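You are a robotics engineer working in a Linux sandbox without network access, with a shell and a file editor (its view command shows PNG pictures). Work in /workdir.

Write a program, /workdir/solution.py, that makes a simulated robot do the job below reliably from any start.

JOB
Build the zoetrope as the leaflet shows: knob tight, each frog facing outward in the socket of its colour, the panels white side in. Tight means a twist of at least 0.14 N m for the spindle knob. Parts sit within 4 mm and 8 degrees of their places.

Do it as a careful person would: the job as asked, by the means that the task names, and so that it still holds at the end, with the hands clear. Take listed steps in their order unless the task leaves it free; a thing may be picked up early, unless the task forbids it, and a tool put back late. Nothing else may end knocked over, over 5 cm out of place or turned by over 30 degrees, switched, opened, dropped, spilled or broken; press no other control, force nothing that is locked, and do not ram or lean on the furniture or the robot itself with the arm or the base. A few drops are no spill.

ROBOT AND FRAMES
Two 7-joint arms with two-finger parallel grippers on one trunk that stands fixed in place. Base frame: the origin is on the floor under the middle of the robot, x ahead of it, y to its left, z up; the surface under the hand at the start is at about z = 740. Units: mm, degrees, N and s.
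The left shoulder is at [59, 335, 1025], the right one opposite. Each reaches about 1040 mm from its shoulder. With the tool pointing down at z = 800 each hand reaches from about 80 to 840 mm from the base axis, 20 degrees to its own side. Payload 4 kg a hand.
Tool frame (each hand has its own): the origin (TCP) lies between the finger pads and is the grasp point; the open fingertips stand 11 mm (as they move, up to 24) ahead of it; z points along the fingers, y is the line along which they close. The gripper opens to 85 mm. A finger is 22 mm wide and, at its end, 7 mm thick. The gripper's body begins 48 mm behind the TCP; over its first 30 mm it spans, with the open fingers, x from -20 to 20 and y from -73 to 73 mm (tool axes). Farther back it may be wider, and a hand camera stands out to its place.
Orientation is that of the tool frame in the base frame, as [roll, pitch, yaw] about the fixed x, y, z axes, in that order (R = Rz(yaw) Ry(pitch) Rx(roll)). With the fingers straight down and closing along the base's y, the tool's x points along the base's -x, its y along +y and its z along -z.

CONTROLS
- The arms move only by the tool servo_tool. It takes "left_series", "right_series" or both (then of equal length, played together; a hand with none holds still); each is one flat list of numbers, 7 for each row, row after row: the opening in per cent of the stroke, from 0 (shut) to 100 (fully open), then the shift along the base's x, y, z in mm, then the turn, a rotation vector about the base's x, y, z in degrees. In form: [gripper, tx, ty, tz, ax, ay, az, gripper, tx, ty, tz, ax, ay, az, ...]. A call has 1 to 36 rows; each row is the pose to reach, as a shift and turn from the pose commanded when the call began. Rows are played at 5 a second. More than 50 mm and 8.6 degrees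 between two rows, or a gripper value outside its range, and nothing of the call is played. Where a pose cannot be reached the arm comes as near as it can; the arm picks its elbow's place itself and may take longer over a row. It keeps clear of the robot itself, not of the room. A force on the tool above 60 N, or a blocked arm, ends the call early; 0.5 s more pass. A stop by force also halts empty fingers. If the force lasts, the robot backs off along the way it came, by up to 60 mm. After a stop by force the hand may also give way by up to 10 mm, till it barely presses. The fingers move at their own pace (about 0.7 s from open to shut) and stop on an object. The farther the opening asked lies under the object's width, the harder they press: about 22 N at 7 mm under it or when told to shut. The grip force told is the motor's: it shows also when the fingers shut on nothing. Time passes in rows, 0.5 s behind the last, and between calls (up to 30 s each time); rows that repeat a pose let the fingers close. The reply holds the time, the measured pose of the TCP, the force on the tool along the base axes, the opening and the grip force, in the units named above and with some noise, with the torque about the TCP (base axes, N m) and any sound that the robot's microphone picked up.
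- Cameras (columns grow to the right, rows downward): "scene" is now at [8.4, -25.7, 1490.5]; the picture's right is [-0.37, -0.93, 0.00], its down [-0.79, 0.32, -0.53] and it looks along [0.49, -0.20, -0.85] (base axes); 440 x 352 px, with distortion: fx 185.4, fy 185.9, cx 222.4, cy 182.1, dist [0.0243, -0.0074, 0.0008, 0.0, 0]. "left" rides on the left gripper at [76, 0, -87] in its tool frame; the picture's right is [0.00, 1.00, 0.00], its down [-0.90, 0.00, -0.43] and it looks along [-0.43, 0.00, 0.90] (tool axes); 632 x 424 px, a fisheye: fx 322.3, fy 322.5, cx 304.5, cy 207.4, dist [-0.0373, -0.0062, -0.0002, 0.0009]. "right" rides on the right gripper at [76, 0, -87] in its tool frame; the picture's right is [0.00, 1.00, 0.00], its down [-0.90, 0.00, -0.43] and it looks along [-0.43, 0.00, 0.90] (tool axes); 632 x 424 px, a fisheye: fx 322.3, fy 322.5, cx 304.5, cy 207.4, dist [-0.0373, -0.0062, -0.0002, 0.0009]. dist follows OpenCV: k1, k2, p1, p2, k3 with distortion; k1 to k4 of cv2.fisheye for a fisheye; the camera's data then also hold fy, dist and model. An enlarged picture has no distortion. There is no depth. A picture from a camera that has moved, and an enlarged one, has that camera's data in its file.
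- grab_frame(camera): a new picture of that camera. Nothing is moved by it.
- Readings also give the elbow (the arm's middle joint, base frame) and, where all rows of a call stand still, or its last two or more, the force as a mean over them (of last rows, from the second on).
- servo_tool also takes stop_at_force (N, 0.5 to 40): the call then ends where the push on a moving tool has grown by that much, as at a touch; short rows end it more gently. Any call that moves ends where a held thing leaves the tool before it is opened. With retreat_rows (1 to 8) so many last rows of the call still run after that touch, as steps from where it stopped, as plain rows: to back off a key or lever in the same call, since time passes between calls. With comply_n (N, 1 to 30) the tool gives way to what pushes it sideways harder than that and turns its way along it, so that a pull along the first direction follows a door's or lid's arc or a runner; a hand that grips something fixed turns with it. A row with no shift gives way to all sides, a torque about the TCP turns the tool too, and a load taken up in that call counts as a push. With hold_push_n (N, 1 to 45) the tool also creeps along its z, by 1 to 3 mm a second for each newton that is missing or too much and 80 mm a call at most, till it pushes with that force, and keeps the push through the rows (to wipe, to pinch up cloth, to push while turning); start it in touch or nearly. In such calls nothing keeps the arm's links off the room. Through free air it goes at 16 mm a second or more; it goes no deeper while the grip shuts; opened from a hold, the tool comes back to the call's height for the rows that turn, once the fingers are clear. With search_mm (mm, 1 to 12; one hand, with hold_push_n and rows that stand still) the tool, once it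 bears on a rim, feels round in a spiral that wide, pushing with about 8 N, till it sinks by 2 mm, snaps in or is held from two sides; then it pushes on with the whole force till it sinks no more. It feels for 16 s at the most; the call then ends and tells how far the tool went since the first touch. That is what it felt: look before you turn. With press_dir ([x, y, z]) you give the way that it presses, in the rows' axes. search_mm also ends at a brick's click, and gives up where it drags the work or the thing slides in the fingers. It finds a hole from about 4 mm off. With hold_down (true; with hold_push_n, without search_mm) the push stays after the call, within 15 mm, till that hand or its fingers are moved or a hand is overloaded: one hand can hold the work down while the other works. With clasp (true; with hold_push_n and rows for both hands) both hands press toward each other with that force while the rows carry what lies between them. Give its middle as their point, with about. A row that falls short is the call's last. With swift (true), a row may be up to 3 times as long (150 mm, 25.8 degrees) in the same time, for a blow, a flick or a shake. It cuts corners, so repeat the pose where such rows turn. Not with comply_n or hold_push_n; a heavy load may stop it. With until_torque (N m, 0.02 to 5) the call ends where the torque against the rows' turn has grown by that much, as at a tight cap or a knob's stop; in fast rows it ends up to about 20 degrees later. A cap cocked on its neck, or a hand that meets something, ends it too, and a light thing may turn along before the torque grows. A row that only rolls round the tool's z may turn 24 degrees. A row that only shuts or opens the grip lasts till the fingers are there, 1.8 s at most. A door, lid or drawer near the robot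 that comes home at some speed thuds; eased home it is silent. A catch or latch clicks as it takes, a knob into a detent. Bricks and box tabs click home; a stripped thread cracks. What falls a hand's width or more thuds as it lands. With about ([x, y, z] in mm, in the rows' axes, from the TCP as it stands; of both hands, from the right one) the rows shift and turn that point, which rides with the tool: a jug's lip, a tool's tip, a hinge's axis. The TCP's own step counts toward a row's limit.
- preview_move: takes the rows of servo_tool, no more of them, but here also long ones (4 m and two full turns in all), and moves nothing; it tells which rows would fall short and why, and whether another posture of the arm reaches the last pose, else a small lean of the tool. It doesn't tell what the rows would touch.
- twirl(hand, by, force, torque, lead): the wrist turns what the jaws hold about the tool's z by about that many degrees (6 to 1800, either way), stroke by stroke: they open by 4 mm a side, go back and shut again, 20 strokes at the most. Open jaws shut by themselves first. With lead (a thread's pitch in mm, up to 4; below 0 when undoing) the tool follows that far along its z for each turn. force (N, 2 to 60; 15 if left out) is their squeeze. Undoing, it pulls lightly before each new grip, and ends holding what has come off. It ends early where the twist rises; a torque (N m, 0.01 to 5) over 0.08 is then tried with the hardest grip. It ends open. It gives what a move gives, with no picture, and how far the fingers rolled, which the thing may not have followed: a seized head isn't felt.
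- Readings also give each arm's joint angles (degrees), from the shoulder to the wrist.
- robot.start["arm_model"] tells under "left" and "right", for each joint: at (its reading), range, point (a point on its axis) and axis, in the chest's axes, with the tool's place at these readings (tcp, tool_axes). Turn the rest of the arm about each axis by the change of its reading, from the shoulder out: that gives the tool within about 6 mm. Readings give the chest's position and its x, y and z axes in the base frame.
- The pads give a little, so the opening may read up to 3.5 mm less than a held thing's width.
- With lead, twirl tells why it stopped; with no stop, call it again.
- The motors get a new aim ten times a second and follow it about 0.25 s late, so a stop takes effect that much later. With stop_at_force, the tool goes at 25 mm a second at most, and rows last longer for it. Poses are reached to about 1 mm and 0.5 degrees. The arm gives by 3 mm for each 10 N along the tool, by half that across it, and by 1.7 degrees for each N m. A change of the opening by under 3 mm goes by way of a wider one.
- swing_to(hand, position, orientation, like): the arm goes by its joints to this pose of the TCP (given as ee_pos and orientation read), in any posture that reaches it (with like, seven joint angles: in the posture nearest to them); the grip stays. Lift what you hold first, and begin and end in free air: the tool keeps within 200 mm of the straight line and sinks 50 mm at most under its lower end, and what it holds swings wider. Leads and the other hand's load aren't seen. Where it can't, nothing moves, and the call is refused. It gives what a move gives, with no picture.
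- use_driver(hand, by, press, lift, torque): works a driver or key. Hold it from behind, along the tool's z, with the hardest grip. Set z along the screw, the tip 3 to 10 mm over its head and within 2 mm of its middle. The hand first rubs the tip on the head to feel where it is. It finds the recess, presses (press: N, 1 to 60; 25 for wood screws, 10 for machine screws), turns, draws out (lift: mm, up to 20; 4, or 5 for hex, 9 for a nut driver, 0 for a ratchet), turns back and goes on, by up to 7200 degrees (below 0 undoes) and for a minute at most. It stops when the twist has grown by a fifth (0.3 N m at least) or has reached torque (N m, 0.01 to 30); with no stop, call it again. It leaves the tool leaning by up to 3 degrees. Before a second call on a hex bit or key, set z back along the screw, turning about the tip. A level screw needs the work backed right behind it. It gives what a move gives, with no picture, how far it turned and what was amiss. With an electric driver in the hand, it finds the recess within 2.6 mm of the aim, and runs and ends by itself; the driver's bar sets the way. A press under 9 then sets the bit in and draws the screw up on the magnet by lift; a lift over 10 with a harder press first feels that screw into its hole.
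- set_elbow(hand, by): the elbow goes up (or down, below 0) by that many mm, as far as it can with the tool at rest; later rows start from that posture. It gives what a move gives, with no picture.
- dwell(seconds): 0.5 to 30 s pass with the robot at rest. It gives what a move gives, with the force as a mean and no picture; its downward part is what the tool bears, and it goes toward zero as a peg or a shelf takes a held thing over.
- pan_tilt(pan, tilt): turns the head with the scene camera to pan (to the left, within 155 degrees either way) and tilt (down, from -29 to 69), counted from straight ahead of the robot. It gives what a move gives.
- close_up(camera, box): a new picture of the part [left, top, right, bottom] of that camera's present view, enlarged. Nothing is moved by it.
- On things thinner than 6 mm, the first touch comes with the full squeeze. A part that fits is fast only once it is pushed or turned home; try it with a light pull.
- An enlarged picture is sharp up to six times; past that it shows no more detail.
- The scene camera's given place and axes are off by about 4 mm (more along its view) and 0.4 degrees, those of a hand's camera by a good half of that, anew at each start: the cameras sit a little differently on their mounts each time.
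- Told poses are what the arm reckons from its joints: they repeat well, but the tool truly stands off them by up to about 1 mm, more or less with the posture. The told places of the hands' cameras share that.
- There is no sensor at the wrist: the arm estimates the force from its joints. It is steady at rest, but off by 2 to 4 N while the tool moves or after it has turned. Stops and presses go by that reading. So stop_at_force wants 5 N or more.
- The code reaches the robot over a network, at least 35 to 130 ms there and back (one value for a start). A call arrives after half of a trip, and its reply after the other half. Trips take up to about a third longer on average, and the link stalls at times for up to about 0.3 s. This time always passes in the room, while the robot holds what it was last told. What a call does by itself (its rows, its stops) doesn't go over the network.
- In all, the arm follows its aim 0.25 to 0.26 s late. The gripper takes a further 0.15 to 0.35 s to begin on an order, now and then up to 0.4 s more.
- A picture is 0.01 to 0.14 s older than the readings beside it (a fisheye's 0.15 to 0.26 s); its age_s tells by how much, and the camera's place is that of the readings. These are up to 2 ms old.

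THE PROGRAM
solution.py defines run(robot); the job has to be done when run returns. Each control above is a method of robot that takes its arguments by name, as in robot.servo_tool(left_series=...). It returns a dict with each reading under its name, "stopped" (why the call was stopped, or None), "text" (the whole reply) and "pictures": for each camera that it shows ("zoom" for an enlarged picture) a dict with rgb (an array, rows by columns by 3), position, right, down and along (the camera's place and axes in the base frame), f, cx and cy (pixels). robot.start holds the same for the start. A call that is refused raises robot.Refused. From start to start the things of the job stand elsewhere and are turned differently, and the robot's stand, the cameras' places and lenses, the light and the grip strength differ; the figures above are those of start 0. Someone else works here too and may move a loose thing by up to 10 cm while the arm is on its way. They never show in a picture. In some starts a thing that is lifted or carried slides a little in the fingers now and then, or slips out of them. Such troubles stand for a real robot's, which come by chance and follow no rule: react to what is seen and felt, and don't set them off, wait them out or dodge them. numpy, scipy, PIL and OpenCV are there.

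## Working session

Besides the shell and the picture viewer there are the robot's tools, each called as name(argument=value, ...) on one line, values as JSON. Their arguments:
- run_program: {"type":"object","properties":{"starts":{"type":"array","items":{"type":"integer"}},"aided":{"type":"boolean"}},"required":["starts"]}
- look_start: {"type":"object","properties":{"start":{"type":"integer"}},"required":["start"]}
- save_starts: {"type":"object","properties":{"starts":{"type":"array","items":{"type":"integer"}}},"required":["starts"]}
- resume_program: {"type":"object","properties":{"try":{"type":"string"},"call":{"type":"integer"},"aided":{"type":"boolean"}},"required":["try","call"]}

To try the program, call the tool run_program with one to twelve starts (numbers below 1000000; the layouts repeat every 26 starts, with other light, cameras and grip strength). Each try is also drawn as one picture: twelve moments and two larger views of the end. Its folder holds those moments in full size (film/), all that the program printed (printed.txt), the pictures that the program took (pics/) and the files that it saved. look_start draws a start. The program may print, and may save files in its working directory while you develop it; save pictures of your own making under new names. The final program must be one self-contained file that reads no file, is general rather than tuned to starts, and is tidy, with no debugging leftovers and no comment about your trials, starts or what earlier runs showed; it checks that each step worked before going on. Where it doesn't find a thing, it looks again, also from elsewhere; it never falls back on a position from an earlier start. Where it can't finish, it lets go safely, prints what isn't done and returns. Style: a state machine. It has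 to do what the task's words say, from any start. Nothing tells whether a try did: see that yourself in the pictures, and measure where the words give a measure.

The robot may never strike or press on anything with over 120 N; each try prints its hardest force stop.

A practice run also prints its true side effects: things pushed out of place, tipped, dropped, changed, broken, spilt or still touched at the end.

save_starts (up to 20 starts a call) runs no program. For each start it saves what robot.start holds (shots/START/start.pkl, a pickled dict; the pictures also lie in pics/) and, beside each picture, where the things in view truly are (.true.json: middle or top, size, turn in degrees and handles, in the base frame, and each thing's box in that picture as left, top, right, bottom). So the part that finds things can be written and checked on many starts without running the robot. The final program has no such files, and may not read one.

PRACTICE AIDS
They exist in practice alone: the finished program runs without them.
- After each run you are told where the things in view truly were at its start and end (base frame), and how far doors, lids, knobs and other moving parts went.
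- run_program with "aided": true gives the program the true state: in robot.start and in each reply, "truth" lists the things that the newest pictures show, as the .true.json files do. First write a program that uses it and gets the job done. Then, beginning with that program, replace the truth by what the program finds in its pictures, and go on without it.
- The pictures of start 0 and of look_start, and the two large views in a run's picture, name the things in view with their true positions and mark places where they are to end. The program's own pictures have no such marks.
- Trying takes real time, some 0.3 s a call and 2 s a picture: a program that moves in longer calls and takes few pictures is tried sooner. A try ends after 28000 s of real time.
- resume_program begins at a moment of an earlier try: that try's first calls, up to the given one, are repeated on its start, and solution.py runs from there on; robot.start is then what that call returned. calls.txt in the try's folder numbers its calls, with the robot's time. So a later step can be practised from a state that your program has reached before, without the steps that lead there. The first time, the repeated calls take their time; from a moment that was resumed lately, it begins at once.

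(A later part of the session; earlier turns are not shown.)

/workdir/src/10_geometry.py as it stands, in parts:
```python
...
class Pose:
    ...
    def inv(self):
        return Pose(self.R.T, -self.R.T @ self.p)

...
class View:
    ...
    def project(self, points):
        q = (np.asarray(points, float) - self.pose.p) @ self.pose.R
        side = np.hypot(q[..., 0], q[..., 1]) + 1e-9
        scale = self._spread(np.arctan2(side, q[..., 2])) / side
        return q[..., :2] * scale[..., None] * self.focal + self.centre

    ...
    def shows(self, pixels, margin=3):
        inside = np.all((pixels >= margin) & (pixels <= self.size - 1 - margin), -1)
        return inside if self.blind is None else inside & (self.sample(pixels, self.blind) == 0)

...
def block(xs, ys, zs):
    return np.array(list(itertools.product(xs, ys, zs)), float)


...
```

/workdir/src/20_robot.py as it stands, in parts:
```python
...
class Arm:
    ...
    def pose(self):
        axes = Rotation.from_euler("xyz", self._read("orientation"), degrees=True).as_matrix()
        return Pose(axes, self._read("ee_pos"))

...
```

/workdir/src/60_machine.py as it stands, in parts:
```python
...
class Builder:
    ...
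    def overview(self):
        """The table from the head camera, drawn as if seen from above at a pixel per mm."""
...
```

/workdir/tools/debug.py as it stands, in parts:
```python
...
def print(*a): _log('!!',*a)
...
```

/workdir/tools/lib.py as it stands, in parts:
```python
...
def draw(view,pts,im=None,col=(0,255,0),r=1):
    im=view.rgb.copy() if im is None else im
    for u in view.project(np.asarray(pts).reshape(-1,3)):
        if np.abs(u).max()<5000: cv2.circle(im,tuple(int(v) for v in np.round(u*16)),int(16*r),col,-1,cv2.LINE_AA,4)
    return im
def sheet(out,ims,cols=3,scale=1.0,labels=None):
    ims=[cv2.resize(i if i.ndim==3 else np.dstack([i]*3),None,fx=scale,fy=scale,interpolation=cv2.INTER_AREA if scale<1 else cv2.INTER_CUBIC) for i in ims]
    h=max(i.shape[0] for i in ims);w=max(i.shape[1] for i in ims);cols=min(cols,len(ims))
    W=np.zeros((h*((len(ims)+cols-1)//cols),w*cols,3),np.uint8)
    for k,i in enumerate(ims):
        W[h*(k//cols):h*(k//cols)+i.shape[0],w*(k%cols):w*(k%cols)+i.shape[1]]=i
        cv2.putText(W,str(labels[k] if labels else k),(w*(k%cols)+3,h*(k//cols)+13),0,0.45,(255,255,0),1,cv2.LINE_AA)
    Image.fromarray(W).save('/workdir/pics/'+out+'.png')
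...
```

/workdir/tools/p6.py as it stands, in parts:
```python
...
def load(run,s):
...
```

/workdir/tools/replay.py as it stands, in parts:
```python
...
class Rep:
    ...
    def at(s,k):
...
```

```bash
cd /workdir && cat src/40_vision.py; cat tools/drop.py; cat tools/p6.py; cat tools/exp.sh
```

```text
# --------------------------------------------------------------------------
# Finding things in pictures
# --------------------------------------------------------------------------

NOTHING = Fit(None, 0.0)


def best_fit(fits):
    return max(fits, key=lambda fit: fit.merit, default=NOTHING)


def distinct(poses, count, distance, angle):
    """The first so many poses that differ from each other by this distance or this angle."""
    chosen = []
    for pose in poses:
        if all(np.greater(pose.gap(other), (distance, angle)).any() for other in chosen):
            chosen.append(pose)
        if len(chosen) == count:
            break
    return chosen


def mount_error(view, tool, width):
    """The hand camera's offset from its told place, from how it sees the open fingers."""
    view.pose = view.told
    edges = np.concatenate([finger_edges(side, width) for side in (-1, 1)])
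    tip, inner = tip_ahead(width), width / 2
    outline = np.array([(11, 6.5, -6), (11, 6.5, -10), (9.7, 4.5, -1.65), (9.7, 2, -1.65), (4, 0, 0), (-2, 0, 0),
                        (-11, 0, -8), (-11, 0, -14), (-11, 0, -20)]) + (0, inner, tip)
    core = np.array([4.0, inner, tip - 18])
    shifts = block(*[np.arange(-7.5, 7.6, 0.75)] * 3)
    brightness = np.log(view.smooth.sum(2) + 30)
    contrast = 0
    for side in (-1, 1):
        at = view.project(tool(outline * (1, side, 1) + shifts[:, None]))
        inward = 2.5 * unit(view.project(tool(core * (1, side, 1) + shifts[:, None])) - at)
        step = view.sample(at - inward, brightness) - view.sample(at + inward, brightness)
        contrast = contrast + np.minimum(abs(step), 0.4).sum(1)
    starts = distinct((tool @ Pose(p=shift) for shift in shifts[np.argsort(-contrast)]), 12, 2.0, 1.0)
    prior = (0.01, 0.01, 0.01, 0.6, 0.6, 0.6)
    seen, share = best_fit(fit_pose([view], lambda *_: edges, start, (1.2, 0.8, 0.6), prior) for start in starts)
    return Fit(view.told.inv() @ tool @ seen.inv() @ view.told, share)


def find_fixture(view, thing, xs, ys, yaws):
    """Where on the table, within these ranges, a thing that stands flat is."""
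    pose = hunt(view, thing.lines, np.arange(*xs, 5.0), np.arange(*ys, 5.0), yaws, TABLE)
    return fit_pose([view], thing.edges, pose, (5, 3, 1.5), LEVEL if len(yaws) > 1 else ROUND)


def wood_like(view, sample, others):
    """The mask of pixels whose tint is nearer to that at the sample points than to those at the others."""
    tint = cv2.GaussianBlur(view.tints, (0, 0), 2.0)
    known = [np.median(view.sample(view.project(points), tint), 0) for points in [sample, *others]] + [(0, 0)]
    return np.argmin([np.linalg.norm(tint - value, axis=2) for value in known], 0) == 0


SOCKET_TOPS = np.array([socket(rectangle(8.3, 8.3, 11, 2, 2)[:, 0]) for socket in Platter.SOCKETS])


def socket_merit(view, pose):
    """How much of the sockets' tops has the right colour, if the platter has this pose."""
    return np.mean([view.sample(at, coloured(view, colour)) * view.shows(at)
                    for colour, at in zip(COLOURS, view.project(pose(SOCKET_TOPS)))])


def find_platter(view, height, near=None):
    """The rough pose of a platter that stands level at this height, from the ring of coloured sockets."""
    masks = [coloured(view, colour) for colour in COLOURS]
    seeds = [] if near is None else [(np.r_[near[:2], height], np.zeros(3))]
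    for mask, top in zip(masks, SOCKET_TOPS):
        seeds += [(blob.place, top.mean(0)) for blob in blobs(view, mask, height + top[0, 2], 60)[:8]]
    if not seeds:
        return NOTHING
    places, anchors = np.array(seeds).transpose(1, 0, 2)
    blur = 1.5 * view.scale(places[0])
    masks = [cv2.GaussianBlur(mask.astype(np.float32), (0, 0), min(blur, 8.0)) for mask in masks]
    best = NOTHING
    for yaw in np.arange(0, 360, 1.5):
        spin = Pose.upright((0, 0, 0), yaw)
        centres = places - spin(anchors)
        merit = np.mean([view.sample(at, mask) * view.shows(at) for mask, at in zip(
            masks, view.project(centres[None, :, None] + spin(SOCKET_TOPS)[:, None]))], (0, 2))
        if merit.max() > best.merit:
            best = Fit(spin.shifted(centres[merit.argmax()]), merit.max())
    return best


def lean_platter(views, pose):
    """A rough pose of the platter, shifted and tilted until its sockets are at the patches of their colours."""
    middles = np.array([socket(UP * 7) for socket in Platter.SOCKETS])
    seen = []
    for view, (colour, middle) in itertools.product(views, zip(COLOURS, middles)):
        patches = [centroid(blob.mask) for blob in blobs(view, coloured(view, colour), pose(middle)[2], 250)]
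        seen += [(view, middle, patch, view.scale(pose(middle))) for patch in patches
                 if norm(view.on_level(patch, pose(middle)[2]) - pose(middle)) < 30]

    def residuals(step):
        return np.ravel([(view.project(pose.nudged(step)(middle)) - patch) / scale for view, middle, patch, scale in seen])

    if len(seen) < 6:
        return pose
    return pose.nudged(solve(residuals, solve(residuals, np.zeros(6), 6, 10.0, FREE), 8, 2.0, FREE))


class Sighting:
    """A frog in one view: what speaks, pixel by pixel, for its skin and for its eyes.

    lookalikes are convex bodies of the frog's colour, given in the base frame.
    """

    RADIUS, COARSE = 72.0, 0.6

    def __init__(self, view, frog, point, lookalikes):
        self.frog, self.lookalikes = frog, lookalikes
        self.scale = float(np.clip(view.scale(point), 1.5, 4.0))
        self.view = view = view.around(point, self.RADIUS, self.scale)
        shown = view.shows(view.grid, 0)
        self.telling = view.without(lookalikes).blind == 0
        own = cv2.morphologyEx(coloured(view, *frog.tints) * shown, cv2.MORPH_OPEN, disc(1.2 * self.scale))
        count, labels, _, centres = cv2.connectedComponentsWithStats(cv2.dilate(own, disc(4 * self.scale)))
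        off = np.linalg.norm(centres - view.centre, axis=1) / self.scale
        skin = (own * np.where(self.telling, 1.0, 0.3)).astype(np.float32)
        weights = np.bincount(labels.ravel(), skin.ravel(), count) * np.exp(-np.nan_to_num(off / 35) ** 2)
        self.mask = own * (labels == weights.argmax())
        self.skin = skin * self.mask
        self.area = (self.mask * self.telling).sum() / self.scale ** 2
        self.centre = centroid(self.skin)
        self.purity = (self.skin * coloured(view, frog.colour)).sum() / (self.skin.sum() + 1)

        pallor = view.smooth.min(2)
        pale = pallor > 1.25 * cv2.morphologyEx(pallor, cv2.MORPH_OPEN, disc(13 * self.scale)) + 12
        pale &= coloured(view, "plain") > 0
        filled = cv2.morphologyEx(self.mask, cv2.MORPH_CLOSE, disc(3 * self.scale))
        unknown = (pale | (filled > 0) | (coloured(view, *COLOURS) > 0) | (view.smooth.max(2) < 30))
        self.evidence = np.dstack([np.zeros(pale.shape), np.where(self.mask, self.skin, np.where(unknown, -0.2, -1.0)),
                                   np.where(pale, 1.5, np.where(self.mask, -1.0, -0.4))]).astype(np.float32)
        self.evidence[~shown] = 0

    def sketch_merits(self, turns, places):
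        """How well the frog's balls cover the evidence at each of many poses."""
        body, shrink = self.frog.body, self.COARSE / self.scale
        evidence = cv2.resize(self.evidence, None, fx=shrink, fy=shrink, interpolation=cv2.INTER_AREA)
        centres = body[:, :3] @ turns.transpose(0, 2, 1) + places[:, None]
        pixels = np.round(((self.view.project(centres) + 0.5) * shrink - 0.5) * 16).astype(int).tolist()
        radii = np.round((body[:, 3] * self.COARSE - 0.3) * 16).astype(int).tolist()
        orders = np.argsort(-(centres @ self.view.pose.R[:, 2] - 0.5 * body[:, 3]), 1).tolist()
        merits = []
        for at, order in zip(pixels, orders):
            sketch = np.zeros(evidence.shape[:2] + (1,), np.uint8)
            for k in order:
                cv2.circle(sketch, at[k], radii[k], 1 + (k >= len(body) - 2), -1, cv2.LINE_8, 4)
            merits.append(np.take_along_axis(evidence, sketch, 2).sum())
        return np.array(merits) / self.COARSE ** 2 / (self.area + 100)

    def merit(self, pose):
        """How well the frog at this pose covers the evidence; about 1 at best."""
        frog, view = self.frog, self.view
        image = np.zeros(self.mask.shape + (1,), np.uint8)
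        for cloud in frog.skin:
            Outline(cloud, pose, view).fill(image)
        eyes = np.concatenate(frog.eyes)
        for pixel in view.project(pose(eyes[~frog.behind_trunk(eyes, pose.inv()(view.pose.p))])):
            cv2.circle(image, np.round(pixel).astype(int).tolist(), round(0.6 * self.scale), 2, -1)
        to_explain = self.skin[self.telling | (image[..., 0] > 0)].sum() + (image == 2).sum()
        return np.take_along_axis(self.evidence, image, 2).sum() / (to_explain + 1.0) * min(1.0, 0.6 + self.purity)


def refine_frog(sightings, pose, reaches, prior, frame=None, strictness=0.0):
    """Fits a frog to the outline of its colour, then to the edges; strictness is the weight of these in the merit."""
    frog, lookalikes = sightings[0].frog, sightings[0].lookalikes
    masks, views = zip(*((seen.view.showing(seen.mask), seen.view) for seen in sightings))
    pose, _ = fit_pose(masks, functools.partial(frog.skin_edges, lookalikes=lookalikes), pose, reaches, prior, frame)
    pose, share = fit_pose(views, functools.partial(frog.edges, lookalikes=lookalikes), pose, (1.5, 0.8), prior, frame)
    return Fit(pose, np.mean([seen.merit(pose) for seen in sightings]) + strictness * (share - 0.85))


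STANDING_TURNS = np.array([turn(UP * yaw) for yaw in range(0, 360, 10)])
FALLEN_TURNS = np.array([turn(unit(np.cross(UP, axis)) * angle_between(UP, axis)) @ turn(UP * roll)
                         for axis in globe(130) if axis[2] < 0.85 for roll in range(0, 360, 30)])


def find_frog(sightings, ground=None):
    """The pose of a frog, however it stands or lies. With one sighting only, it is taken to rest on the ground."""
    if min(seen.area for seen in sightings) < 60:
        return NOTHING
    frog = sightings[0].frog
    weights = frog.body[:-2, 3] ** 2
    middle = weights @ frog.body[:-2, :3] / weights.sum()

    def best_of(turns, count, prior):
        if len(sightings) > 1:
            centres = meeting_point([seen.view for seen in sightings], [seen.centre for seen in sightings])
        else:
            heights = ((middle - frog.body[:, :3]) @ turns[:, 2].T + frog.body[:, 3:]).max(0)
            centres = sightings[0].view.on_level(sightings[0].centre, ground + heights)
        places = centres - turns @ middle
        merits = sum(seen.sketch_merits(turns, places) for seen in sightings)
        starts = distinct((Pose(turns[k], places[k]) for k in np.argsort(-merits)), count, np.inf, 38)
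        return best_fit(refine_frog(sightings, pose, (6, 4, 2.5), prior) for pose in starts)

    standing = best_of(STANDING_TURNS, 3, STANDING if len(sightings) > 1 else LEVEL)
    if standing.merit > 0.8:
        return standing
    prior = FREE if len(sightings) > 1 else STIFF
    fallen = best_of(FALLEN_TURNS, 6, prior)
    for angle in (22, 12):
        starts = [fallen.pose.swung(axis * angle, middle) for axis in (EX, -EX, EY, -EY, UP, -UP)]
        fallen = best_fit([fallen] + [refine_frog(sightings, pose, (4, 3, 2), prior) for pose in starts])
    return fallen if fallen.merit > standing.merit + 0.05 else standing


KNOB_TURNS = [turn(EX * 180)] + [turn(UP * yaw) @ turn(EX * tilt) for yaw in range(0, 360, 30) for tilt in (58, 75, 90)]


def knob_likeness(view, knob, pose):
    """Whether a knob at this pose would be of brass, with a dark bore and an even cap; 1 at best."""
    brass = view.sample(view.project(pose(knob.middle + 11 * globe(90))), coloured(view, "brass")).mean()
    above = unit(pose.inv()(view.pose.p))[2]
    inner, outer = (view.sample(view.project(pose(arc(radius, knob.HEIGHT * (above > 0), 24)[:, 0]))).sum(1)
                    for radius in (2.0, 5.8))
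    bore = np.percentile(inner, 25) < 0.45 * np.median(outer)
    return min(1.0, 0.4 + 2 * brass) * (1.0 if abs(above) < 0.5 or bore == (above < 0) else 0.5)


def knob_views(views, point):
    return [view.around(point, 45, float(np.clip(view.scale(point), 2.0, 4.0))) for view in views]


def find_knob(views, knob, point, ground=None):
    """The pose of the knob seen near a point. With one view only, it is taken to rest on the ground."""
    views = knob_views(views, point)
    rim = arc(15, 0, 40)
    centres = []
    for view in views:
        facing = Pose(view.pose.R, view.pose.p + norm(point - view.pose.p) * view.pose.R[:, 2])
        x, y, z = facing.p
        found = hunt(view, placed(Pose(facing.R), rim), x + np.arange(-25, 25), y + np.arange(-25, 25), [0], z)
        centres.append(view.project(found.p))
    middle = meeting_point(views, centres) if ground is None else views[0].on_level(centres[0], ground + knob.middle[2])

    def refine(pose, prior, frame=None):
        pose, share = fit_pose(views, knob.edges, pose, (3, 2, 1.5, 1), prior, frame, tolerance=0.5)
        return Fit(pose, share * np.mean([knob_likeness(view, knob, pose) for view in views]))

    standing = refine(Pose(p=middle - knob.middle), (0, 0, 0.1, 30, 30, 30) if ground is None else ROUND)
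    if standing.merit > 0.8:
        return standing
    fallen = best_fit(refine(Pose(axes, middle - axes @ knob.middle), (FREE if ground is None else STIFF)[:5] + (30,))
                      for axes in KNOB_TURNS)
    if ground is None:
        fallen = best_fit([fallen, refit(refine, fallen.pose, fallen.pose @ Pose.upright(knob.middle, 90), ASKEW)])
    return fallen if fallen.merit > standing.merit + 0.1 else standing


def face_brightness(views, pose, side):
    """How bright one side of a panel is, in the view that shows it best; None if none shows it."""
    view = max(views, key=lambda view: side * unit(pose.inv()(view.pose.p) - Panel.middle)[0])
    pixels = view.project(pose(block([2 * side], range(-30, 31, 6), range(40, 91, 10))))
    pixels = pixels[view.shows(pixels)]
    if side * unit(pose.inv()(view.pose.p) - Panel.middle)[0] < 0.08 or not len(pixels):
        return None
    return float(np.median(view.sample(pixels).min(1)) / np.percentile(view.smooth.min(2), 80))


def white_side_first(views, pose):
    """The pose of a panel, turned so that its x looks out of the side that is white."""
    front, back = (face_brightness(views, pose, side) for side in (1, -1))
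    if (0.6 if front is None else front) >= (0.6 if back is None else back):
        return pose
    return pose @ Pose.upright((0, 0, 0), 180)


def refine_panel(views, panel, pose, reaches, prior=FREE, frame=None):
    """Fits a panel to the edges in the views. Where it is seen edge on, no other edge may cross it."""
    pose, merit = fit_pose(views, panel.edges, pose, reaches, prior, frame)
    for view in views:
        corners = panel.profile(pose.inv()(view.pose.p))
        if len(corners):
            start, end = view.project(pose(np.maximum(corners[[0, -1]], (-np.inf, -np.inf, panel.sunk(pose)))))
            pixels = np.linspace(start, end, 10 + int(min(norm(end - start), 999)))[4:-4]
            logs = np.log(view.sample(pixels[view.shows(pixels)]) + 25)
            merit -= min(0.3, np.maximum(np.linalg.norm(np.diff(logs, axis=0), axis=1) - 0.1, 0).sum() / 2)
    return Fit(pose, merit)


def quadrangles(view):
    """The corners of the even patches in a view that have about the size and the shape of a panel."""
    logs = np.log(view.smooth.sum(2) + 45)
    steps = cv2.morphologyEx(logs, cv2.MORPH_GRADIENT, disc(3))
    shown, found = view.shows(view.grid), []
    for even in (steps < 0.3, steps < 0.15, logs < np.percentile(logs[shown], 75) - 0.9):
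        for place, area, mask in blobs(view, (even & shown).astype(np.uint8), TABLE + 20, 1500, 0):
            hull = cv2.convexHull(cv2.findNonZero(mask))
            corners = cv2.approxPolyDP(hull, 0.035 * cv2.arcLength(hull, True), True)[:, 0]
            if area < 16000 and len(corners) == 4 and mask.sum() > 0.75 * cv2.contourArea(hull):
                found.append(corners.astype(float))
    return found


def panel_poses(view):
    """The poses at which a panel would look like one of the quadrangles in a view."""
    for corners in quadrangles(view):
        rays = view.rays(corners) @ view.pose.R
        for first in (0, 1):
            _, turns, places, errors = cv2.solvePnPGeneric(
                Panel.CORNERS, np.roll(rays[:, :2] / rays[:, 2:], first, 0), np.eye(3), None, flags=cv2.SOLVEPNP_IPPE)
            for vector, place, error in zip(turns, places, errors):
                if error * norm(place) < 4:
                    yield view.pose @ Pose(cv2.Rodrigues(vector)[0], place[:, 0])


def find_panel(views, panel, pose):
    """A panel near a rough pose, with its handle at the upper end."""
    views = [view.around(pose(panel.middle), 100, min(3.0, view.scale(pose(panel.middle)))) for view in views]
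    pose = white_side_first(views, pose if pose.tilt < 90 else panel.upended(pose))
    return refine_panel(views, panel, pose, (6, 4, 2, 1))


Doubt = namedtuple("Doubt", "prior starts margin")


def doubt(prior, x=(0,), y=(0,), z=(0,), pitch=(0,), margin=0.03):
    """How a part may be off its expected pose.

    prior tells how firmly it is held there. It is fitted from each offset in
    turn, and a farther one must be better by the margin.
    """
    starts = np.array(list(itertools.product(x, y, z, [0], pitch, [0])), float)
    return Doubt(prior, sorted(starts, key=norm), margin)


# In the axes of a tool that points down.
IN_HAND = doubt((2.5, 1.5, 0.4, 1.0, 0.3, 1.0), z=(0, 5, -5, 10, 15), pitch=range(-12, 13, 3))
AT_REST = doubt((0.1, 0.1, 4.0, 2.0, 2.0, 0.3), x=(0, -2.5, 2.5), y=(0, -2.5, 2.5))
SEATED = doubt((1.5, 1.5, 0.3, 0.5, 0.5, 0.1), x=(0, -2.5, 2.5), z=(0, -5, -10, -15), margin=0.12)
MEASURED = doubt((1.5, 1.5, 1.5, 2.0, 2.0, 0.5))
ON_SPINDLE = doubt((0, 0, 1, 30, 30, 0), x=range(-4, 5, 2), y=range(-4, 5, 2))
LOOSE = doubt(FREE, x=(0, -2.5, 2.5), y=(0, -2.5, 2.5), z=(0, -5, 5))
OFFERED = doubt((0.3, 0.3, 0.3, 0.1, 0.1, 0.1), x=(0, -4, 4), y=(0, -4, 4))
ASKEW = Doubt((0.1,) * 6, sorted(np.random.default_rng(1).normal(0, (3, 1.5, 4, 5, 18, 3), (36, 6)), key=norm), 0.02)


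def refit(refine, pose, frame, how):
    """The best that refine makes of a pose from the offsets of a doubt, in this frame; nearer ones are preferred."""
    best = Fit(pose, 0.0)
    for start in how.starts:
        there = frame.nudged(start)
        fit = refine(there @ frame.inv() @ pose, prior=how.prior, frame=there)
        best = fit if fit.merit > best.merit + how.margin else best
        if best.merit > 0.92:
            break
    return best
_TMAX=2600
_follow0=Arm.follow;_step0=_Builder.step;_D={}
def _step(b,state):
    if not _D:
        rng=np.random.default_rng(int(abs(b.rig.robot.start['left_ee_pos'][0]*10+b.rig.robot.start['right_ee_pos'][1]*1000)))
        _D.update(rng=rng,b=b,todo=_WHAT(rng))
        _log('drops',_D['todo'])
    _D['state']=state
    return _step0(b,state)
_Builder.step=_step
def _follow(a,rows,again=True):
    b=_D.get('b')
    if b and _D['state'] is State.CARRY and b.load(a) and b.part.name in _D['todo'] and len(rows)>9:
        _D['todo'].remove(b.part.name);k=int(_D['rng'].integers(1,len(rows)));o=a.opening
        _follow0(a,rows[:k]);a.opening=a.width+6;a.play((rows[k:]+rows[-1:]*4)[:3]);a.grip(o)
        _log('!! test drop',b.part.name,_pp(a.pose));raise Setback('dropped')
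    return _follow0(a,rows,again)
Arm.follow=_follow
def _WHAT(rng): return [['platter','knob','none'][rng.integers(3)]]+[COLOURS[i]+' frog' for i in rng.permutation(8)[:2]]+['panel %d'%(i+1) for i in rng.permutation(8)[:3]]
"""collects the stray panel searches"""
from replay import *
import lib,io,re
lib._LOG=io.StringIO()
def pack(v): return vars(v)|dict(pose=vars(v.pose),told=None,smooth=None,tints=None)
def collect(run,s):
    R=Rep(run,s);lost=set();out=[]
    for k,(name,n,sn) in enumerate(R.snaps[:-1]):
        if 'panel' not in (sn['part'] or ''): continue
        if name=='SEARCH': lost.add(sn['part'])
        if name in('SEARCH','LOCATE') and sn['part'] in lost:
            b,st=R.at(k)
            try: V=[b.overview()] if name=='SEARCH' else [View(R.full(i)['pictures']['zoom'],b.arm.camera.error,b.arm.camera.cast) for i in range(n+1,R.snaps[k+1][1]+1) if R.rec[i][0]=='close_up'][:2]
            except End: continue
            if name=='LOCATE':
                I=[i for i in range(n+1,R.snaps[k+1][1]+1) if R.rec[i][0]=='close_up'][:2]
                if len(I)<2: continue
                for j,i in enumerate(I):
                    b.rig.reading.update([x[2] for x in R.rec[:i] if x[0]=='servo_tool'][-1]);V[j]=V[j].without(b.arm.clouds)
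            T={tuple(t['centre']):t for x in R.rec[n+1:R.snaps[k+1][1]+1] if isinstance(x[2],dict) for t in x[2].get('truth',[]) if 'panel' in t['name'] and t['tilt']>5}
            out.append(dict(key=(run,s),k=k,name=name,views=[pack(v) for v in V],truth=list(T.values()),sn=sn))
    pickle.dump(out,open('/tmp/p6_%d_%d.pkl'%(run,s),'wb'))
def load(run,s):
    C=pickle.load(open('/tmp/p6_%d_%d.pkl'%(run,s),'rb'))
    for c in C:
        V=[]
        for d in c['views']:
            v=View.__new__(View);vars(v).update(d);del v.__dict__['tints'];v.pose=Pose(**v.pose);v.smooth=cv2.GaussianBlur(v.rgb.astype(np.float32),(0,0),0.8);V.append(v)
        sc=Scene()
        for t in sc.things: p,d=c['sn']['things'][t.name];t.pose=p and Pose(*p);vars(t).update(d)
        yield dict(c,views=V,scene=sc,part=[p for p in sc.panels if p.name==c['sn']['part']][0])
if __name__=='__main__':
    ims=[];lb=[]
    for s in map(int,sys.argv[2:]):
        collect(int(sys.argv[1]),s);c=[c for c in load(int(sys.argv[1]),s) if c['name']=='SEARCH'][2]
        print(s,c['k'],[(t['centre'],t['tilt']) for t in c['truth']]);ims.append(c['views'][0].rgb[170:790,130:950]);lb.append(s)
    sheet('a',ims,3,.68,lb)
#!/bin/bash
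# builds solution.py from src + tracing + the experiment on stdin
cd /workdir; (for f in src/*.py; do cat $f; echo; echo; done; cat tools/debug.py; cat) > solution.py; python3 -m py_compile solution.py
```

```bash
cd /workdir && ls shots | head -30 | tr '\n' ' '; ls shots/0 shots/0/pics; python3 - <<'E'
import json,glob
for s in (0,1,2):
    f=glob.glob(f'/workdir/shots/{s}/pics/*scene*.true.json')[0]
    T=json.load(open(f))
    T=T if isinstance(T,list) else T.get('things',T)
    for t in T: 
        if 'panel' not in t['name'] and 'frog' not in t['name']: print(s,t)
E
sed -n 1,60p tools/replay.py; cat tools/ed.py; grep -n "^def \|^class \|^    def " src/10_geometry.py src/15_colour.py
```

```text
0 1 10 11 12 13 14 15 16 17 18 19 2 20 21 22 23 24 25 3 4 5 6 7 8 9 shots/0:
pics
start.pkl

shots/0/pics:
000_left.json
000_left.png
000_left.true.json
000_right.json
000_right.png
000_right.true.json
000_scene.json
000_scene.png
000_scene.true.json
0 {'name': 'zoetrope foot', 'centre': [458.0, -252.0, 781.0], 'size': [176.0, 176.0, 82.0], 'yaw': 45.0, 'tilt': 0, 'foot_top_z': [740.0, 822.0], 'box': [213, 160, 249, 191]}
0 {'name': 'zoetrope platter', 'centre': [600.0, -624.0, 771.0], 'size': [238.0, 238.0, 40.0], 'yaw': -88.0, 'tilt': 0, 'foot_top_z': [751.0, 791.0], 'box': [261, 117, 305, 151]}
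1 {'name': 'zoetrope foot', 'centre': [573.0, -94.0, 781.0], 'size': [176.0, 176.0, 82.0], 'yaw': 103.0, 'tilt': 0, 'foot_top_z': [740.0, 822.0], 'box': [202, 162, 241, 194]}
1 {'name': 'zoetrope platter', 'centre': [581.0, -414.0, 771.0], 'size': [238.0, 238.0, 40.0], 'yaw': -92.0, 'tilt': 0, 'foot_top_z': [751.0, 791.0], 'box': [263, 146, 317, 189]}
2 {'name': 'zoetrope foot', 'centre': [436.0, -139.0, 781.0], 'size': [176.0, 176.0, 82.0], 'yaw': -178.0, 'tilt': 0, 'foot_top_z': [740.0, 822.0], 'box': [208, 158, 246, 191]}
2 {'name': 'zoetrope platter', 'centre': [463.0, -534.0, 771.0], 'size': [238.0, 238.0, 40.0], 'yaw': -1.0, 'tilt': 0, 'foot_top_z': [751.0, 791.0], 'box': [279, 133, 331, 175]}
"""replay.py RUN START SNAP : reruns one state offline on the recorded replies"""
from lib import *
import lib
exec(compile(open('/workdir/tools/debug.py').read(),'debug','exec'),lib.__dict__)
from lib import *
from lib import _restore,_snap,_pp,_Builder
Arm.follow_real=Arm.follow
def _follow(a,rows,again=True):
    r=a.rig.robot
    while r.n+1<len(r.rec) and r.rec[r.n+1][0] in("servo_tool","preview_move") and "stop_at_force" not in r.rec[r.n+1][1]:
        r.n+=1
        if r.rec[r.n][0]=="servo_tool": a.rig.reading.update(r.rec[r.n][2])
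Arm.follow=_follow;Arm.can_follow=lambda *a:True
def _grip(a,o): a.opening=min(o,STROKE);_follow(a,[])
Arm.grip=_grip
class End(Exception): pass
class Rep:
    class Refused(Exception): pass
    def __init__(s,run,start):
        s.key=(run,start);s.dir='/workdir/runs/%03d_start%d'%(run,start);D=pickle.load(open(s.dir+'/rec.pkl','rb'));s.rec,s.snaps,s.events=D['rec'],D['snaps'],D['events'];s.n=0;s.start=s.full(0);s.t=0;s.t0=0;s.views=[]
    def full(s,n):
        r=dict(s.rec[n][2]);r['pictures']={c:{**p,'rgb':np.array(Image.open('%s/pics/%03d_%s.png'%(s.dir,s.picno(n),c)).convert('RGB'))} for c,p in r['pictures'].items() if n==0 or s.rec[n][0] in('close_up','grab_frame')};return r
    def picno(s,n):
        if n==0: return 0
        if not hasattr(s,'map'):
            s.map={}
            for c in('zoom','left','right','scene'):
                fs=sorted(int(os.path.basename(f).split('_')[0]) for f in glob.glob(s.dir+'/pics/*_%s.png'%c));fs=[f for f in fs if f]
                s.map.update(zip([i for i,x in enumerate(s.rec) if i and isinstance(x[2],dict) and c in x[2]['pictures']],fs))
        return s.map[n]
    def __getattr__(s,name):
        if name.startswith('_') or name=='map': raise AttributeError
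        def g(**k):
            if name=='swing_to' and s.rec[s.n+1][0]!=name: return {}
            if name=='preview_move' and (s.n+1>=len(s.rec) or s.rec[s.n+1][0]!=name): return dict(text='ok')
            while s.n+1<len(s.rec) and s.rec[s.n+1][0]!=name and s.rec[s.n+1][0]=='preview_move': s.n+=1
            if s.n+1>=len(s.rec) or s.rec[s.n+1][0]!=name: raise End(name)
            s.n+=1
            if isinstance(s.rec[s.n][2],str): raise s.Refused(s.rec[s.n][2])
            return s.full(s.n)
        return g
    def at(s,k):
        s.n=0;b=Builder(s);name,n,sn=s.snaps[k];_restore(b,sn);s.n=n
        if 'casts' not in sn:
            for a in b.arms: a.camera.cast=pickle.load(open('/tmp/cast.pkl','rb')).get(s.key+(a.side,),a.camera.cast)
        for x in s.rec[1:n+1]:
            if x[0] not in('close_up','grab_frame','preview_move') and isinstance(x[2],dict): b.rig.reading.update(x[2])
        h=[i for i in range(1,n+1) if s.rec[i][0]=='grab_frame' and s.rec[i][1]['camera']=='scene']
        if h: b.rig.head.lens=View(s.full(h[-1])['pictures']['scene'])
        s.views=[]
        for c in [b.rig.head]+[a.camera for a in b.arms]:
            def z(p,c=c): v=Camera.zoom(c,p);s.views.append(v);return v
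            c.zoom=z
        return b,State[name]
    def step(s,k):
        b,st=s.at(k)
        try: r=b.step(st)
        except End as e: r='end at '+str(e)
        return b,r
def overlay(v,things,r=.8):
import sys
def sub(f,a,b):
    p='/workdir/src/'+f if not f.startswith('/') else f
    import glob
    p=glob.glob(p+'*')[0]
    s=open(p).read()
    if s.count(a)!=1: print('!! count',s.count(a),f,a[:70]);return
    open(p,'w').write(s.replace(a,b))
def between(f,a,b,new):
    import glob
    p=glob.glob('/workdir/src/'+f+'*')[0];s=open(p).read()
    assert s.count(a)==1,(s.count(a),a)
    i=s.index(a);j=s.index(b,i+1) if b else len(s)
    open(p,'w').write(s[:i]+new+s[j:])
src/10_geometry.py:8:def unit(v):
src/10_geometry.py:13:def norm(v):
src/10_geometry.py:17:def wrap(angle, period=360.0):
src/10_geometry.py:21:def heading(v):
src/10_geometry.py:25:def level(angle):
src/10_geometry.py:30:def angle_between(a, b):
src/10_geometry.py:34:def turn(vector):
src/10_geometry.py:39:def turn_vector(matrix):
src/10_geometry.py:43:class Pose:
src/10_geometry.py:46:    def __init__(self, R=None, p=(0, 0, 0)):
src/10_geometry.py:51:    def upright(p, yaw=0.0):
src/10_geometry.py:54:    def __matmul__(self, other):
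src/10_geometry.py:57:    def __call__(self, points):
src/10_geometry.py:60:    def inv(self):
src/10_geometry.py:63:    def shifted(self, by):
src/10_geometry.py:67:    def nudged(self, step):
src/10_geometry.py:71:    def swung(self, vector, pivot):
src/10_geometry.py:75:    def gap(self, other):
src/10_geometry.py:80:    def yaw(self):
src/10_geometry.py:84:    def tilt(self):
src/10_geometry.py:88:def told_camera(picture):
src/10_geometry.py:93:class View:
src/10_geometry.py:96:    def __init__(self, picture, mount_error=Pose(), cast=(1.0, 1.0, 1.0)):
src/10_geometry.py:109:    def grid(self):
src/10_geometry.py:113:    def tints(self):
src/10_geometry.py:118:    def _spread(self, angle):
src/10_geometry.py:127:    def project(self, points):
src/10_geometry.py:133:    def rays(self, pixels):
src/10_geometry.py:144:    def on_level(self, pixels, z):
src/10_geometry.py:149:    def scale(self, point):
src/10_geometry.py:154:    def shows(self, pixels, margin=3):
src/10_geometry.py:158:    def sample(self, pixels, image=None):
src/10_geometry.py:167:    def showing(self, mask):
src/10_geometry.py:173:    def without(self, clouds):
src/10_geometry.py:184:    def around(self, point, radius, scale):
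src/10_geometry.py:194:def redrawn(views, right, along, focal, centre, size):
src/10_geometry.py:211:def meeting_point(views, pixels):
src/10_geometry.py:217:def segment(a, b, count, trim=0.12):
src/10_geometry.py:224:def rectangle(half_x, half_y, z, count_x, count_y):
src/10_geometry.py:230:def arc(radius, z, count, middle=0.0, span=360.0):
src/10_geometry.py:236:def placed(pose, edges):
src/10_geometry.py:240:def globe(count):
src/10_geometry.py:247:def ball(centre, radius):
src/10_geometry.py:251:def lump(centre, radii, count, power=2.0):
src/10_geometry.py:257:def block(xs, ys, zs):
src/10_geometry.py:261:class Outline:
src/10_geometry.py:264:    def __init__(self, cloud, pose, view):
src/10_geometry.py:269:    def covers(self, pixels, margin=0.0):
src/10_geometry.py:274:    def edges(self, spacing):
src/10_geometry.py:283:    def fill(self, image, value=1):
src/10_geometry.py:287:def silhouette(clouds, pose, view, spacing, screens=()):
src/10_geometry.py:303:def find_edges(view, edges, reach, floor=2.5):
src/10_geometry.py:327:def solve(residuals, start, rounds=4, soft=None, prior=None):
src/10_geometry.py:343:def fit_edges(views, model, start, reach, prior, tolerance):
src/10_geometry.py:355:    def residuals(values):
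src/10_geometry.py:375:def fit_pose(views, edges, pose, reaches, prior=FREE, frame=None, tolerance=0.3):
src/10_geometry.py:392:def hunt(view, lines, xs, ys, yaws, z):
src/10_geometry.py:410:def solid(xs, ys, zs, rounding=0.0, frame=Pose()):
src/10_geometry.py:416:def post(radius, low, high):
src/10_geometry.py:420:def moved(pose, solids):
src/10_geometry.py:425:def distances(solids, points):
src/10_geometry.py:431:    def corner(a, b):
src/10_geometry.py:437:def balls(xs, ys, zs, radius):
src/10_geometry.py:439:    def spread(low, high):
src/10_geometry.py:447:def clearance(solids, body, pose, enough=40.0):
src/15_colour.py:18:def _tint_table():
src/15_colour.py:28:def coloured(view, *names):
src/15_colour.py:34:def disc(diameter):
src/15_colour.py:38:def centroid(mask):
src/15_colour.py:46:def blobs(view, mask, z, least, gap=2.5):
```

```bash
cd /workdir && sed -n 300,453p src/10_geometry.py; sed -n 44,60p src/15_colour.py; sed -n 60,90p tools/replay.py; ls runs | awk -F_ '{print $1}' | uniq -c | tr '\n' ' '
```

```text
    return np.concatenate(found)


def find_edges(view, edges, reach, floor=2.5):
    """Looks across each model edge, up to reach pixels, for a step in colour.

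    Returns the pixels found, the edges' normals and which edges were found.
    """
    at = view.project(edges[:, 0])
    along = unit(view.project(edges[:, 0] + 0.2 * edges[:, 1]) - at)
    normal = along[:, ::-1] * [1, -1]
    steps = np.arange(-np.ceil(reach) - 1.5, np.ceil(reach) + 1.75, 0.5)
    lanes = np.array([-2.0, -1.0, 0.0, 1.0, 2.0])
    grid = (at[:, None, None] + steps[None, :, None, None] * normal[:, None, None]
            + lanes[None, None, :, None] * along[:, None, None])
    profile = view.sample(grid).mean(2)
    slope = np.linalg.norm(profile[:, 2:] - profile[:, :-2], axis=2)
    inner, offsets = slope[:, 1:-1], steps[2:-2]
    peaks = (inner >= slope[:, :-2]) & (inner >= slope[:, 2:]) & (inner > floor)
    merit = peaks * np.sqrt(inner) * np.exp(-0.7 * (offsets / reach) ** 2)
    rows, best = np.arange(len(at)), merit.argmax(1)
    before, peak, after = (slope[rows, best + i] for i in range(3))
    shift = offsets[best] + np.clip(0.25 * (after - before) / (2 * peak - before - after + 1e-6), -0.5, 0.5)
    found = (merit[rows, best] > 0) & view.shows(at, 3 + reach)
    return at + shift[:, None] * normal, normal, found


def solve(residuals, start, rounds=4, soft=None, prior=None):
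    """Gauss-Newton fit. Residuals past soft count less; prior holds values near zero."""
    x = np.array(start, float)
    stiffness = np.zeros(len(x)) if prior is None else np.asarray(prior, float) ** 2
    for _ in range(rounds):
        r = residuals(x)
        J = np.stack([(residuals(x + 0.02 * e) - r) / 0.02 for e in np.eye(len(x))], 1)
        weight = np.ones(len(r)) if soft is None else 1 / (1 + (r / soft) ** 2) ** 1.5
        normal = J.T @ (J * weight[:, None]) + np.diag(stiffness + 1e-6)
        step = np.linalg.solve(normal, -J.T @ (r * weight) - stiffness * x)
        x += step
        if np.abs(step).max() < 0.003:
            break
    return x


def fit_edges(views, model, start, reach, prior, tolerance):
    """Fits the values x of model(x, view), a set of edges, to the edges within reach (mm) in the views.

    Returns the values and the share of the model's edges that then lie within the tolerance.
    """
    matches, shown = [], 0
    for view in views:
        edges = model(start, view)
        scale = view.scale(edges[:, 0].mean(0))
        matches.append((view, scale) + find_edges(view, edges, max(2.0, reach * scale)))
        shown += view.shows(view.project(edges[:, 0]), 3 + reach * scale).sum()

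    def residuals(values):
        return np.concatenate([((view.project(model(values, view)[ok, 0]) - pixels[ok]) * normal[ok]).sum(1) / scale
                               for view, scale, pixels, normal, ok in matches])

    if sum(match[4].sum() for match in matches) < 2 * len(start) + 2:
        return start, 0.0
    grain = 0.7 / min(match[1] for match in matches)
    x = solve(residuals, start, 4, max(grain, reach * 0.4), prior)
    return x, float((np.abs(residuals(x)) < max(tolerance, grain)).sum() / max(shown, 1))


Fit = namedtuple("Fit", "pose merit")

ROUND = (0, 0, 30, 30, 30, 30)
LEVEL = (0, 0, 30, 30, 30, 0)
STANDING = (0, 0, 0.1, 30, 30, 0)
STIFF = (0.3, 0.3, 0.3, 0.1, 0.1, 0.1)
FREE = (0.02,) * 6


def fit_pose(views, edges, pose, reaches, prior=FREE, frame=None, tolerance=0.3):
    """Refines the pose of a rigid thing. edges(pose, view) gives its edges in its own frame.

    prior tells how firmly it is held along and about the axes of frame, else of its own.
    """
    frame = frame or pose
    inside = frame.inv() @ pose
    step, share = np.zeros(6), 0.0
    for reach in reaches:
        own = {view: placed(inside, edges(frame.nudged(step) @ inside, view)) for view in views}
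        seen = [view for view in views if len(own[view])]
        if not seen:
            return Fit(pose, 0.0)
        step, share = fit_edges(seen, lambda x, view: placed(frame.nudged(x), own[view]), step, reach, prior, tolerance)
    return Fit(frame.nudged(step) @ inside, share)


def hunt(view, lines, xs, ys, yaws, z):
    """The upright pose, of those on a grid, at which these edges run best along edges in the view."""
    logs = cv2.GaussianBlur(np.log(view.smooth + 30), (0, 0), 1.0)
    slopes = cv2.Sobel(logs, -1, 1, 0) + 1j * cv2.Sobel(logs, -1, 0, 1)
    field = -(slopes ** 2).sum(2) / ((abs(slopes) ** 2).sum(2) + 0.08)
    field = cv2.GaussianBlur(np.dstack([field.real, field.imag]).astype(np.float32), (0, 0), 2.0)
    places = block(xs, ys, [z])
    best = []
    for yaw in yaws:
        edges = placed(Pose.upright((0, 0, 0), yaw), lines)
        at = view.project(places[:, None] + edges[:, 0])
        along = unit(view.project(places[:, None] + edges.sum(1)) - at) @ [1, 1j]
        merit = (view.sample(at, field) @ [1, -1j] * along ** 2 * view.shows(at)).real.mean(1)
        best.append((merit.max(), yaw, places[merit.argmax()]))
    _, yaw, place = max(best)
    return Pose.upright(place, yaw)


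def solid(xs, ys, zs, rounding=0.0, frame=Pose()):
    """A box with rounded upright edges, as one row: axes, middle, half sizes, rounding."""
    spans = np.array([xs, ys, zs], float)
    return np.r_[frame.R.ravel(), frame(spans.mean(1)), np.ptp(spans, axis=1) / 2, rounding][None]


def post(radius, low, high):
    return solid((-radius, radius), (-radius, radius), (low, high), radius)


def moved(pose, solids):
    axes = pose.R @ solids[:, :9].reshape(-1, 3, 3)
    return np.c_[axes.reshape(-1, 9), pose(solids[:, 9:12]), solids[:, 12:]]


def distances(solids, points):
    """How far each point is from each solid; below 0 it is inside."""
    local = (points[None] - solids[:, None, 9:12]) @ solids[:, :9].reshape(-1, 3, 3)
    rounding = solids[:, None, 15]
    x, y, z = np.moveaxis(np.abs(local) - solids[:, None, 12:15], -1, 0)

    def corner(a, b):
        return np.hypot(np.maximum(a, 0), np.maximum(b, 0)) + np.minimum(np.maximum(a, b), 0)

    return corner(corner(x + rounding, y + rounding) - rounding, z)


def balls(xs, ys, zs, radius):
    """Balls that fill a box, as rows of centre and radius."""
    def spread(low, high):
        slack = max(0.0, (high - low) / 2 - radius)
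        return (low + high) / 2 + np.linspace(-slack, slack, 1 + int(np.ceil(slack / (0.85 * radius) - 0.05)))

    centres = block(spread(*xs), spread(*ys), spread(*zs))
    return np.c_[centres, np.full(len(centres), radius)]


def clearance(solids, body, pose, enough=40.0):
    """The narrowest gap between solids and a body of balls at this pose, up to enough."""
    centres = pose(body[:, :3])
    middle = (centres.min(0) + centres.max(0)) / 2
    span = (np.linalg.norm(centres - middle, axis=1) + body[:, 3]).max()
    near = solids[distances(solids, middle[None])[:, 0] < span + enough]
    return float((distances(near, centres) - body[:, 3]).min(initial=enough))


def blobs(view, mask, z, least, gap=2.5):
    """The patches of a mask, largest first, with place and area as if they lay at height z."""
    below = view.on_level(view.size / 2, z)
    scale = view.scale(below)
    mask = cv2.morphologyEx(mask, cv2.MORPH_OPEN, disc(max(2.0, 1.2 * scale)))
    count, labels, stats, centres = cv2.connectedComponentsWithStats(
        cv2.morphologyEx(mask, cv2.MORPH_CLOSE, disc(gap * scale)))
    found = []
    for k in np.nonzero(stats[1:, cv2.CC_STAT_AREA] > 12)[0] + 1:
        corners = view.on_level(centres[k] + [(0, 0), (1, 0), (0, 1)], z)
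        area = stats[k, cv2.CC_STAT_AREA] * (norm(corners[0] - view.pose.p) ** 2
                                             * norm(np.cross(*np.diff(unit(corners - view.pose.p), axis=0))))
        if area >= least and view.rays(centres[k])[2] < -0.3:
            found.append(Blob(corners[0], area, (labels == k) * mask))
    return sorted(found, key=lambda blob: -blob.area)
def overlay(v,things,r=.8):
    im=v.rgb.copy()
    if v.blind is not None: im[cv2.morphologyEx(v.blind,cv2.MORPH_GRADIENT,np.ones((2,2),np.uint8))>0]=(255,0,255)
    for t in things:
        if t.pose:
            e=t.pose(t.edges(t.pose,v)[:,0]);draw(v,e[v.shows(v.project(e))],im,r=r)
    return im
from builtins import print
if __name__=='__main__':
    R=Rep(int(sys.argv[1]),int(sys.argv[2]));ims=[];lb=[]
    for k in sys.argv[3:]:
        b,r=R.step(int(k));print(k,R.snaps[int(k)][0],'->',r,_pp(b.part.pose) if b.part else '')
        for v in R.views[-6:]: ims.append(overlay(v,[b.part,b.scene.platter] if b.part else b.scene.things));lb.append(k+' '+R.snaps[int(k)][0])
    if ims: sheet('a',ims,3,.8,lb)
      1 002       1 004       1 005       1 006       1 007       4 008       1 009       1 010       1 011       1 012       1 013      12 014       1 015       2 016       1 017       1 018       6 019       8 020       7 021      10 022      12 023 
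```

```bash
cd /workdir/tools && cat > p7.py <<'E'
from replay import *
import lib,io
lib._LOG=io.StringIO()
ims=[];lb=[]
for run,s in [(23,x) for x in (54,58,59,61,63,65,66,69,71,73,74,77)]:
    R=Rep(run,s)
    k=[i for i,x in enumerate(R.snaps) if x[0]=='SEARCH'][0]
    b,st=R.at(k)
    try: v=b.overview()
    except End: continue
    im=v.rgb.copy()
    e=b.scene.rack.pose(block([-205],range(-1200,300,20),[0]));draw(v,e[v.shows(v.project(e))],im,r=2)
    print(s,b.scene.rack.pose.p.round(),round(b.scene.rack.pose.yaw,1),'board',b.scene.rack.pose.inv()(b.scene.board.pose.p).round(),round(b.scene.board.pose.yaw,1),'leaflet',b.scene.rack.pose.inv()(b.scene.leaflet.pose.p).round(),round(b.scene.leaflet.pose.yaw,1),'foot',b.scene.rack.pose.inv()(b.scene.foot.pose.p).round())
    ims.append(im);lb.append(s)
sheet('a',ims,3,.42,lb)
E
python3 p7.py
```

```text
54 [405. 261. 740.] -0.2 board [  -7. -708.    0.] 2.4 leaflet [ 197. -377.    0.] 2.9 foot [ -57. -426.    2.]
58 [494. 362. 740.] -0.1 board [   7. -692.    0.] 0.2 leaflet [ 211. -370.    0.] 0.2 foot [  20. -398.    0.]
59 [405. 254. 740.] 2.0 board [ -30. -698.    0.] 3.2 leaflet [ 190. -426.    0.] 3.8 foot [  43. -378.    0.]
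61 [494. 298. 740.] -0.2 board [   1. -698.   -0.] 3.9 leaflet [ 211. -333.   -0.] 2.8 foot [ -16. -392.   -0.]
63 [506. 210. 740.] -0.2 board [  -4. -711.    0.] 4.0 leaflet [ 207. -293.    0.] -4.5 foot [  -4. -433.   -0.]
65 [557. 360. 740.] -0.1 board [ -10. -696.    0.] -0.2 leaflet [ 181. -382.    0.] -1.5 foot [   5. -383.    0.]
66 [510. 320. 740.] -0.7 board [   9. -704.    0.] 0.4 leaflet [ 201. -434.    0.] 4.2 foot [  39. -423.    1.]
69 [455. 310. 740.] 0.1 board [ -27. -712.   -0.] -0.1 leaflet [ 189. -383.   -0.] -2.9 foot [ -89. -408.   -0.]
71 [439. 330. 740.] 2.0 board [ -32. -743.    0.] 1.9 leaflet [ 197. -411.    0.] 1.2 foot [  16. -418.   -0.]
73 [405. 260. 740.] -0.2 board [  -9. -667.    0.] 0.3 leaflet [ 210. -319.    0.] -8.8 foot [  41. -406.    2.]
74 [506. 309. 740.] -0.2 board [ -14. -695.   -0.] -2.1 leaflet [ 192. -429.    0.] -0.9 foot [  48. -422.    1.]
77 [505. 361. 740.] -0.2 board [ -17. -713.    0.] 5.2 leaflet [ 216. -373.    0.] 3.1 foot [ -67. -411.    0.]
```

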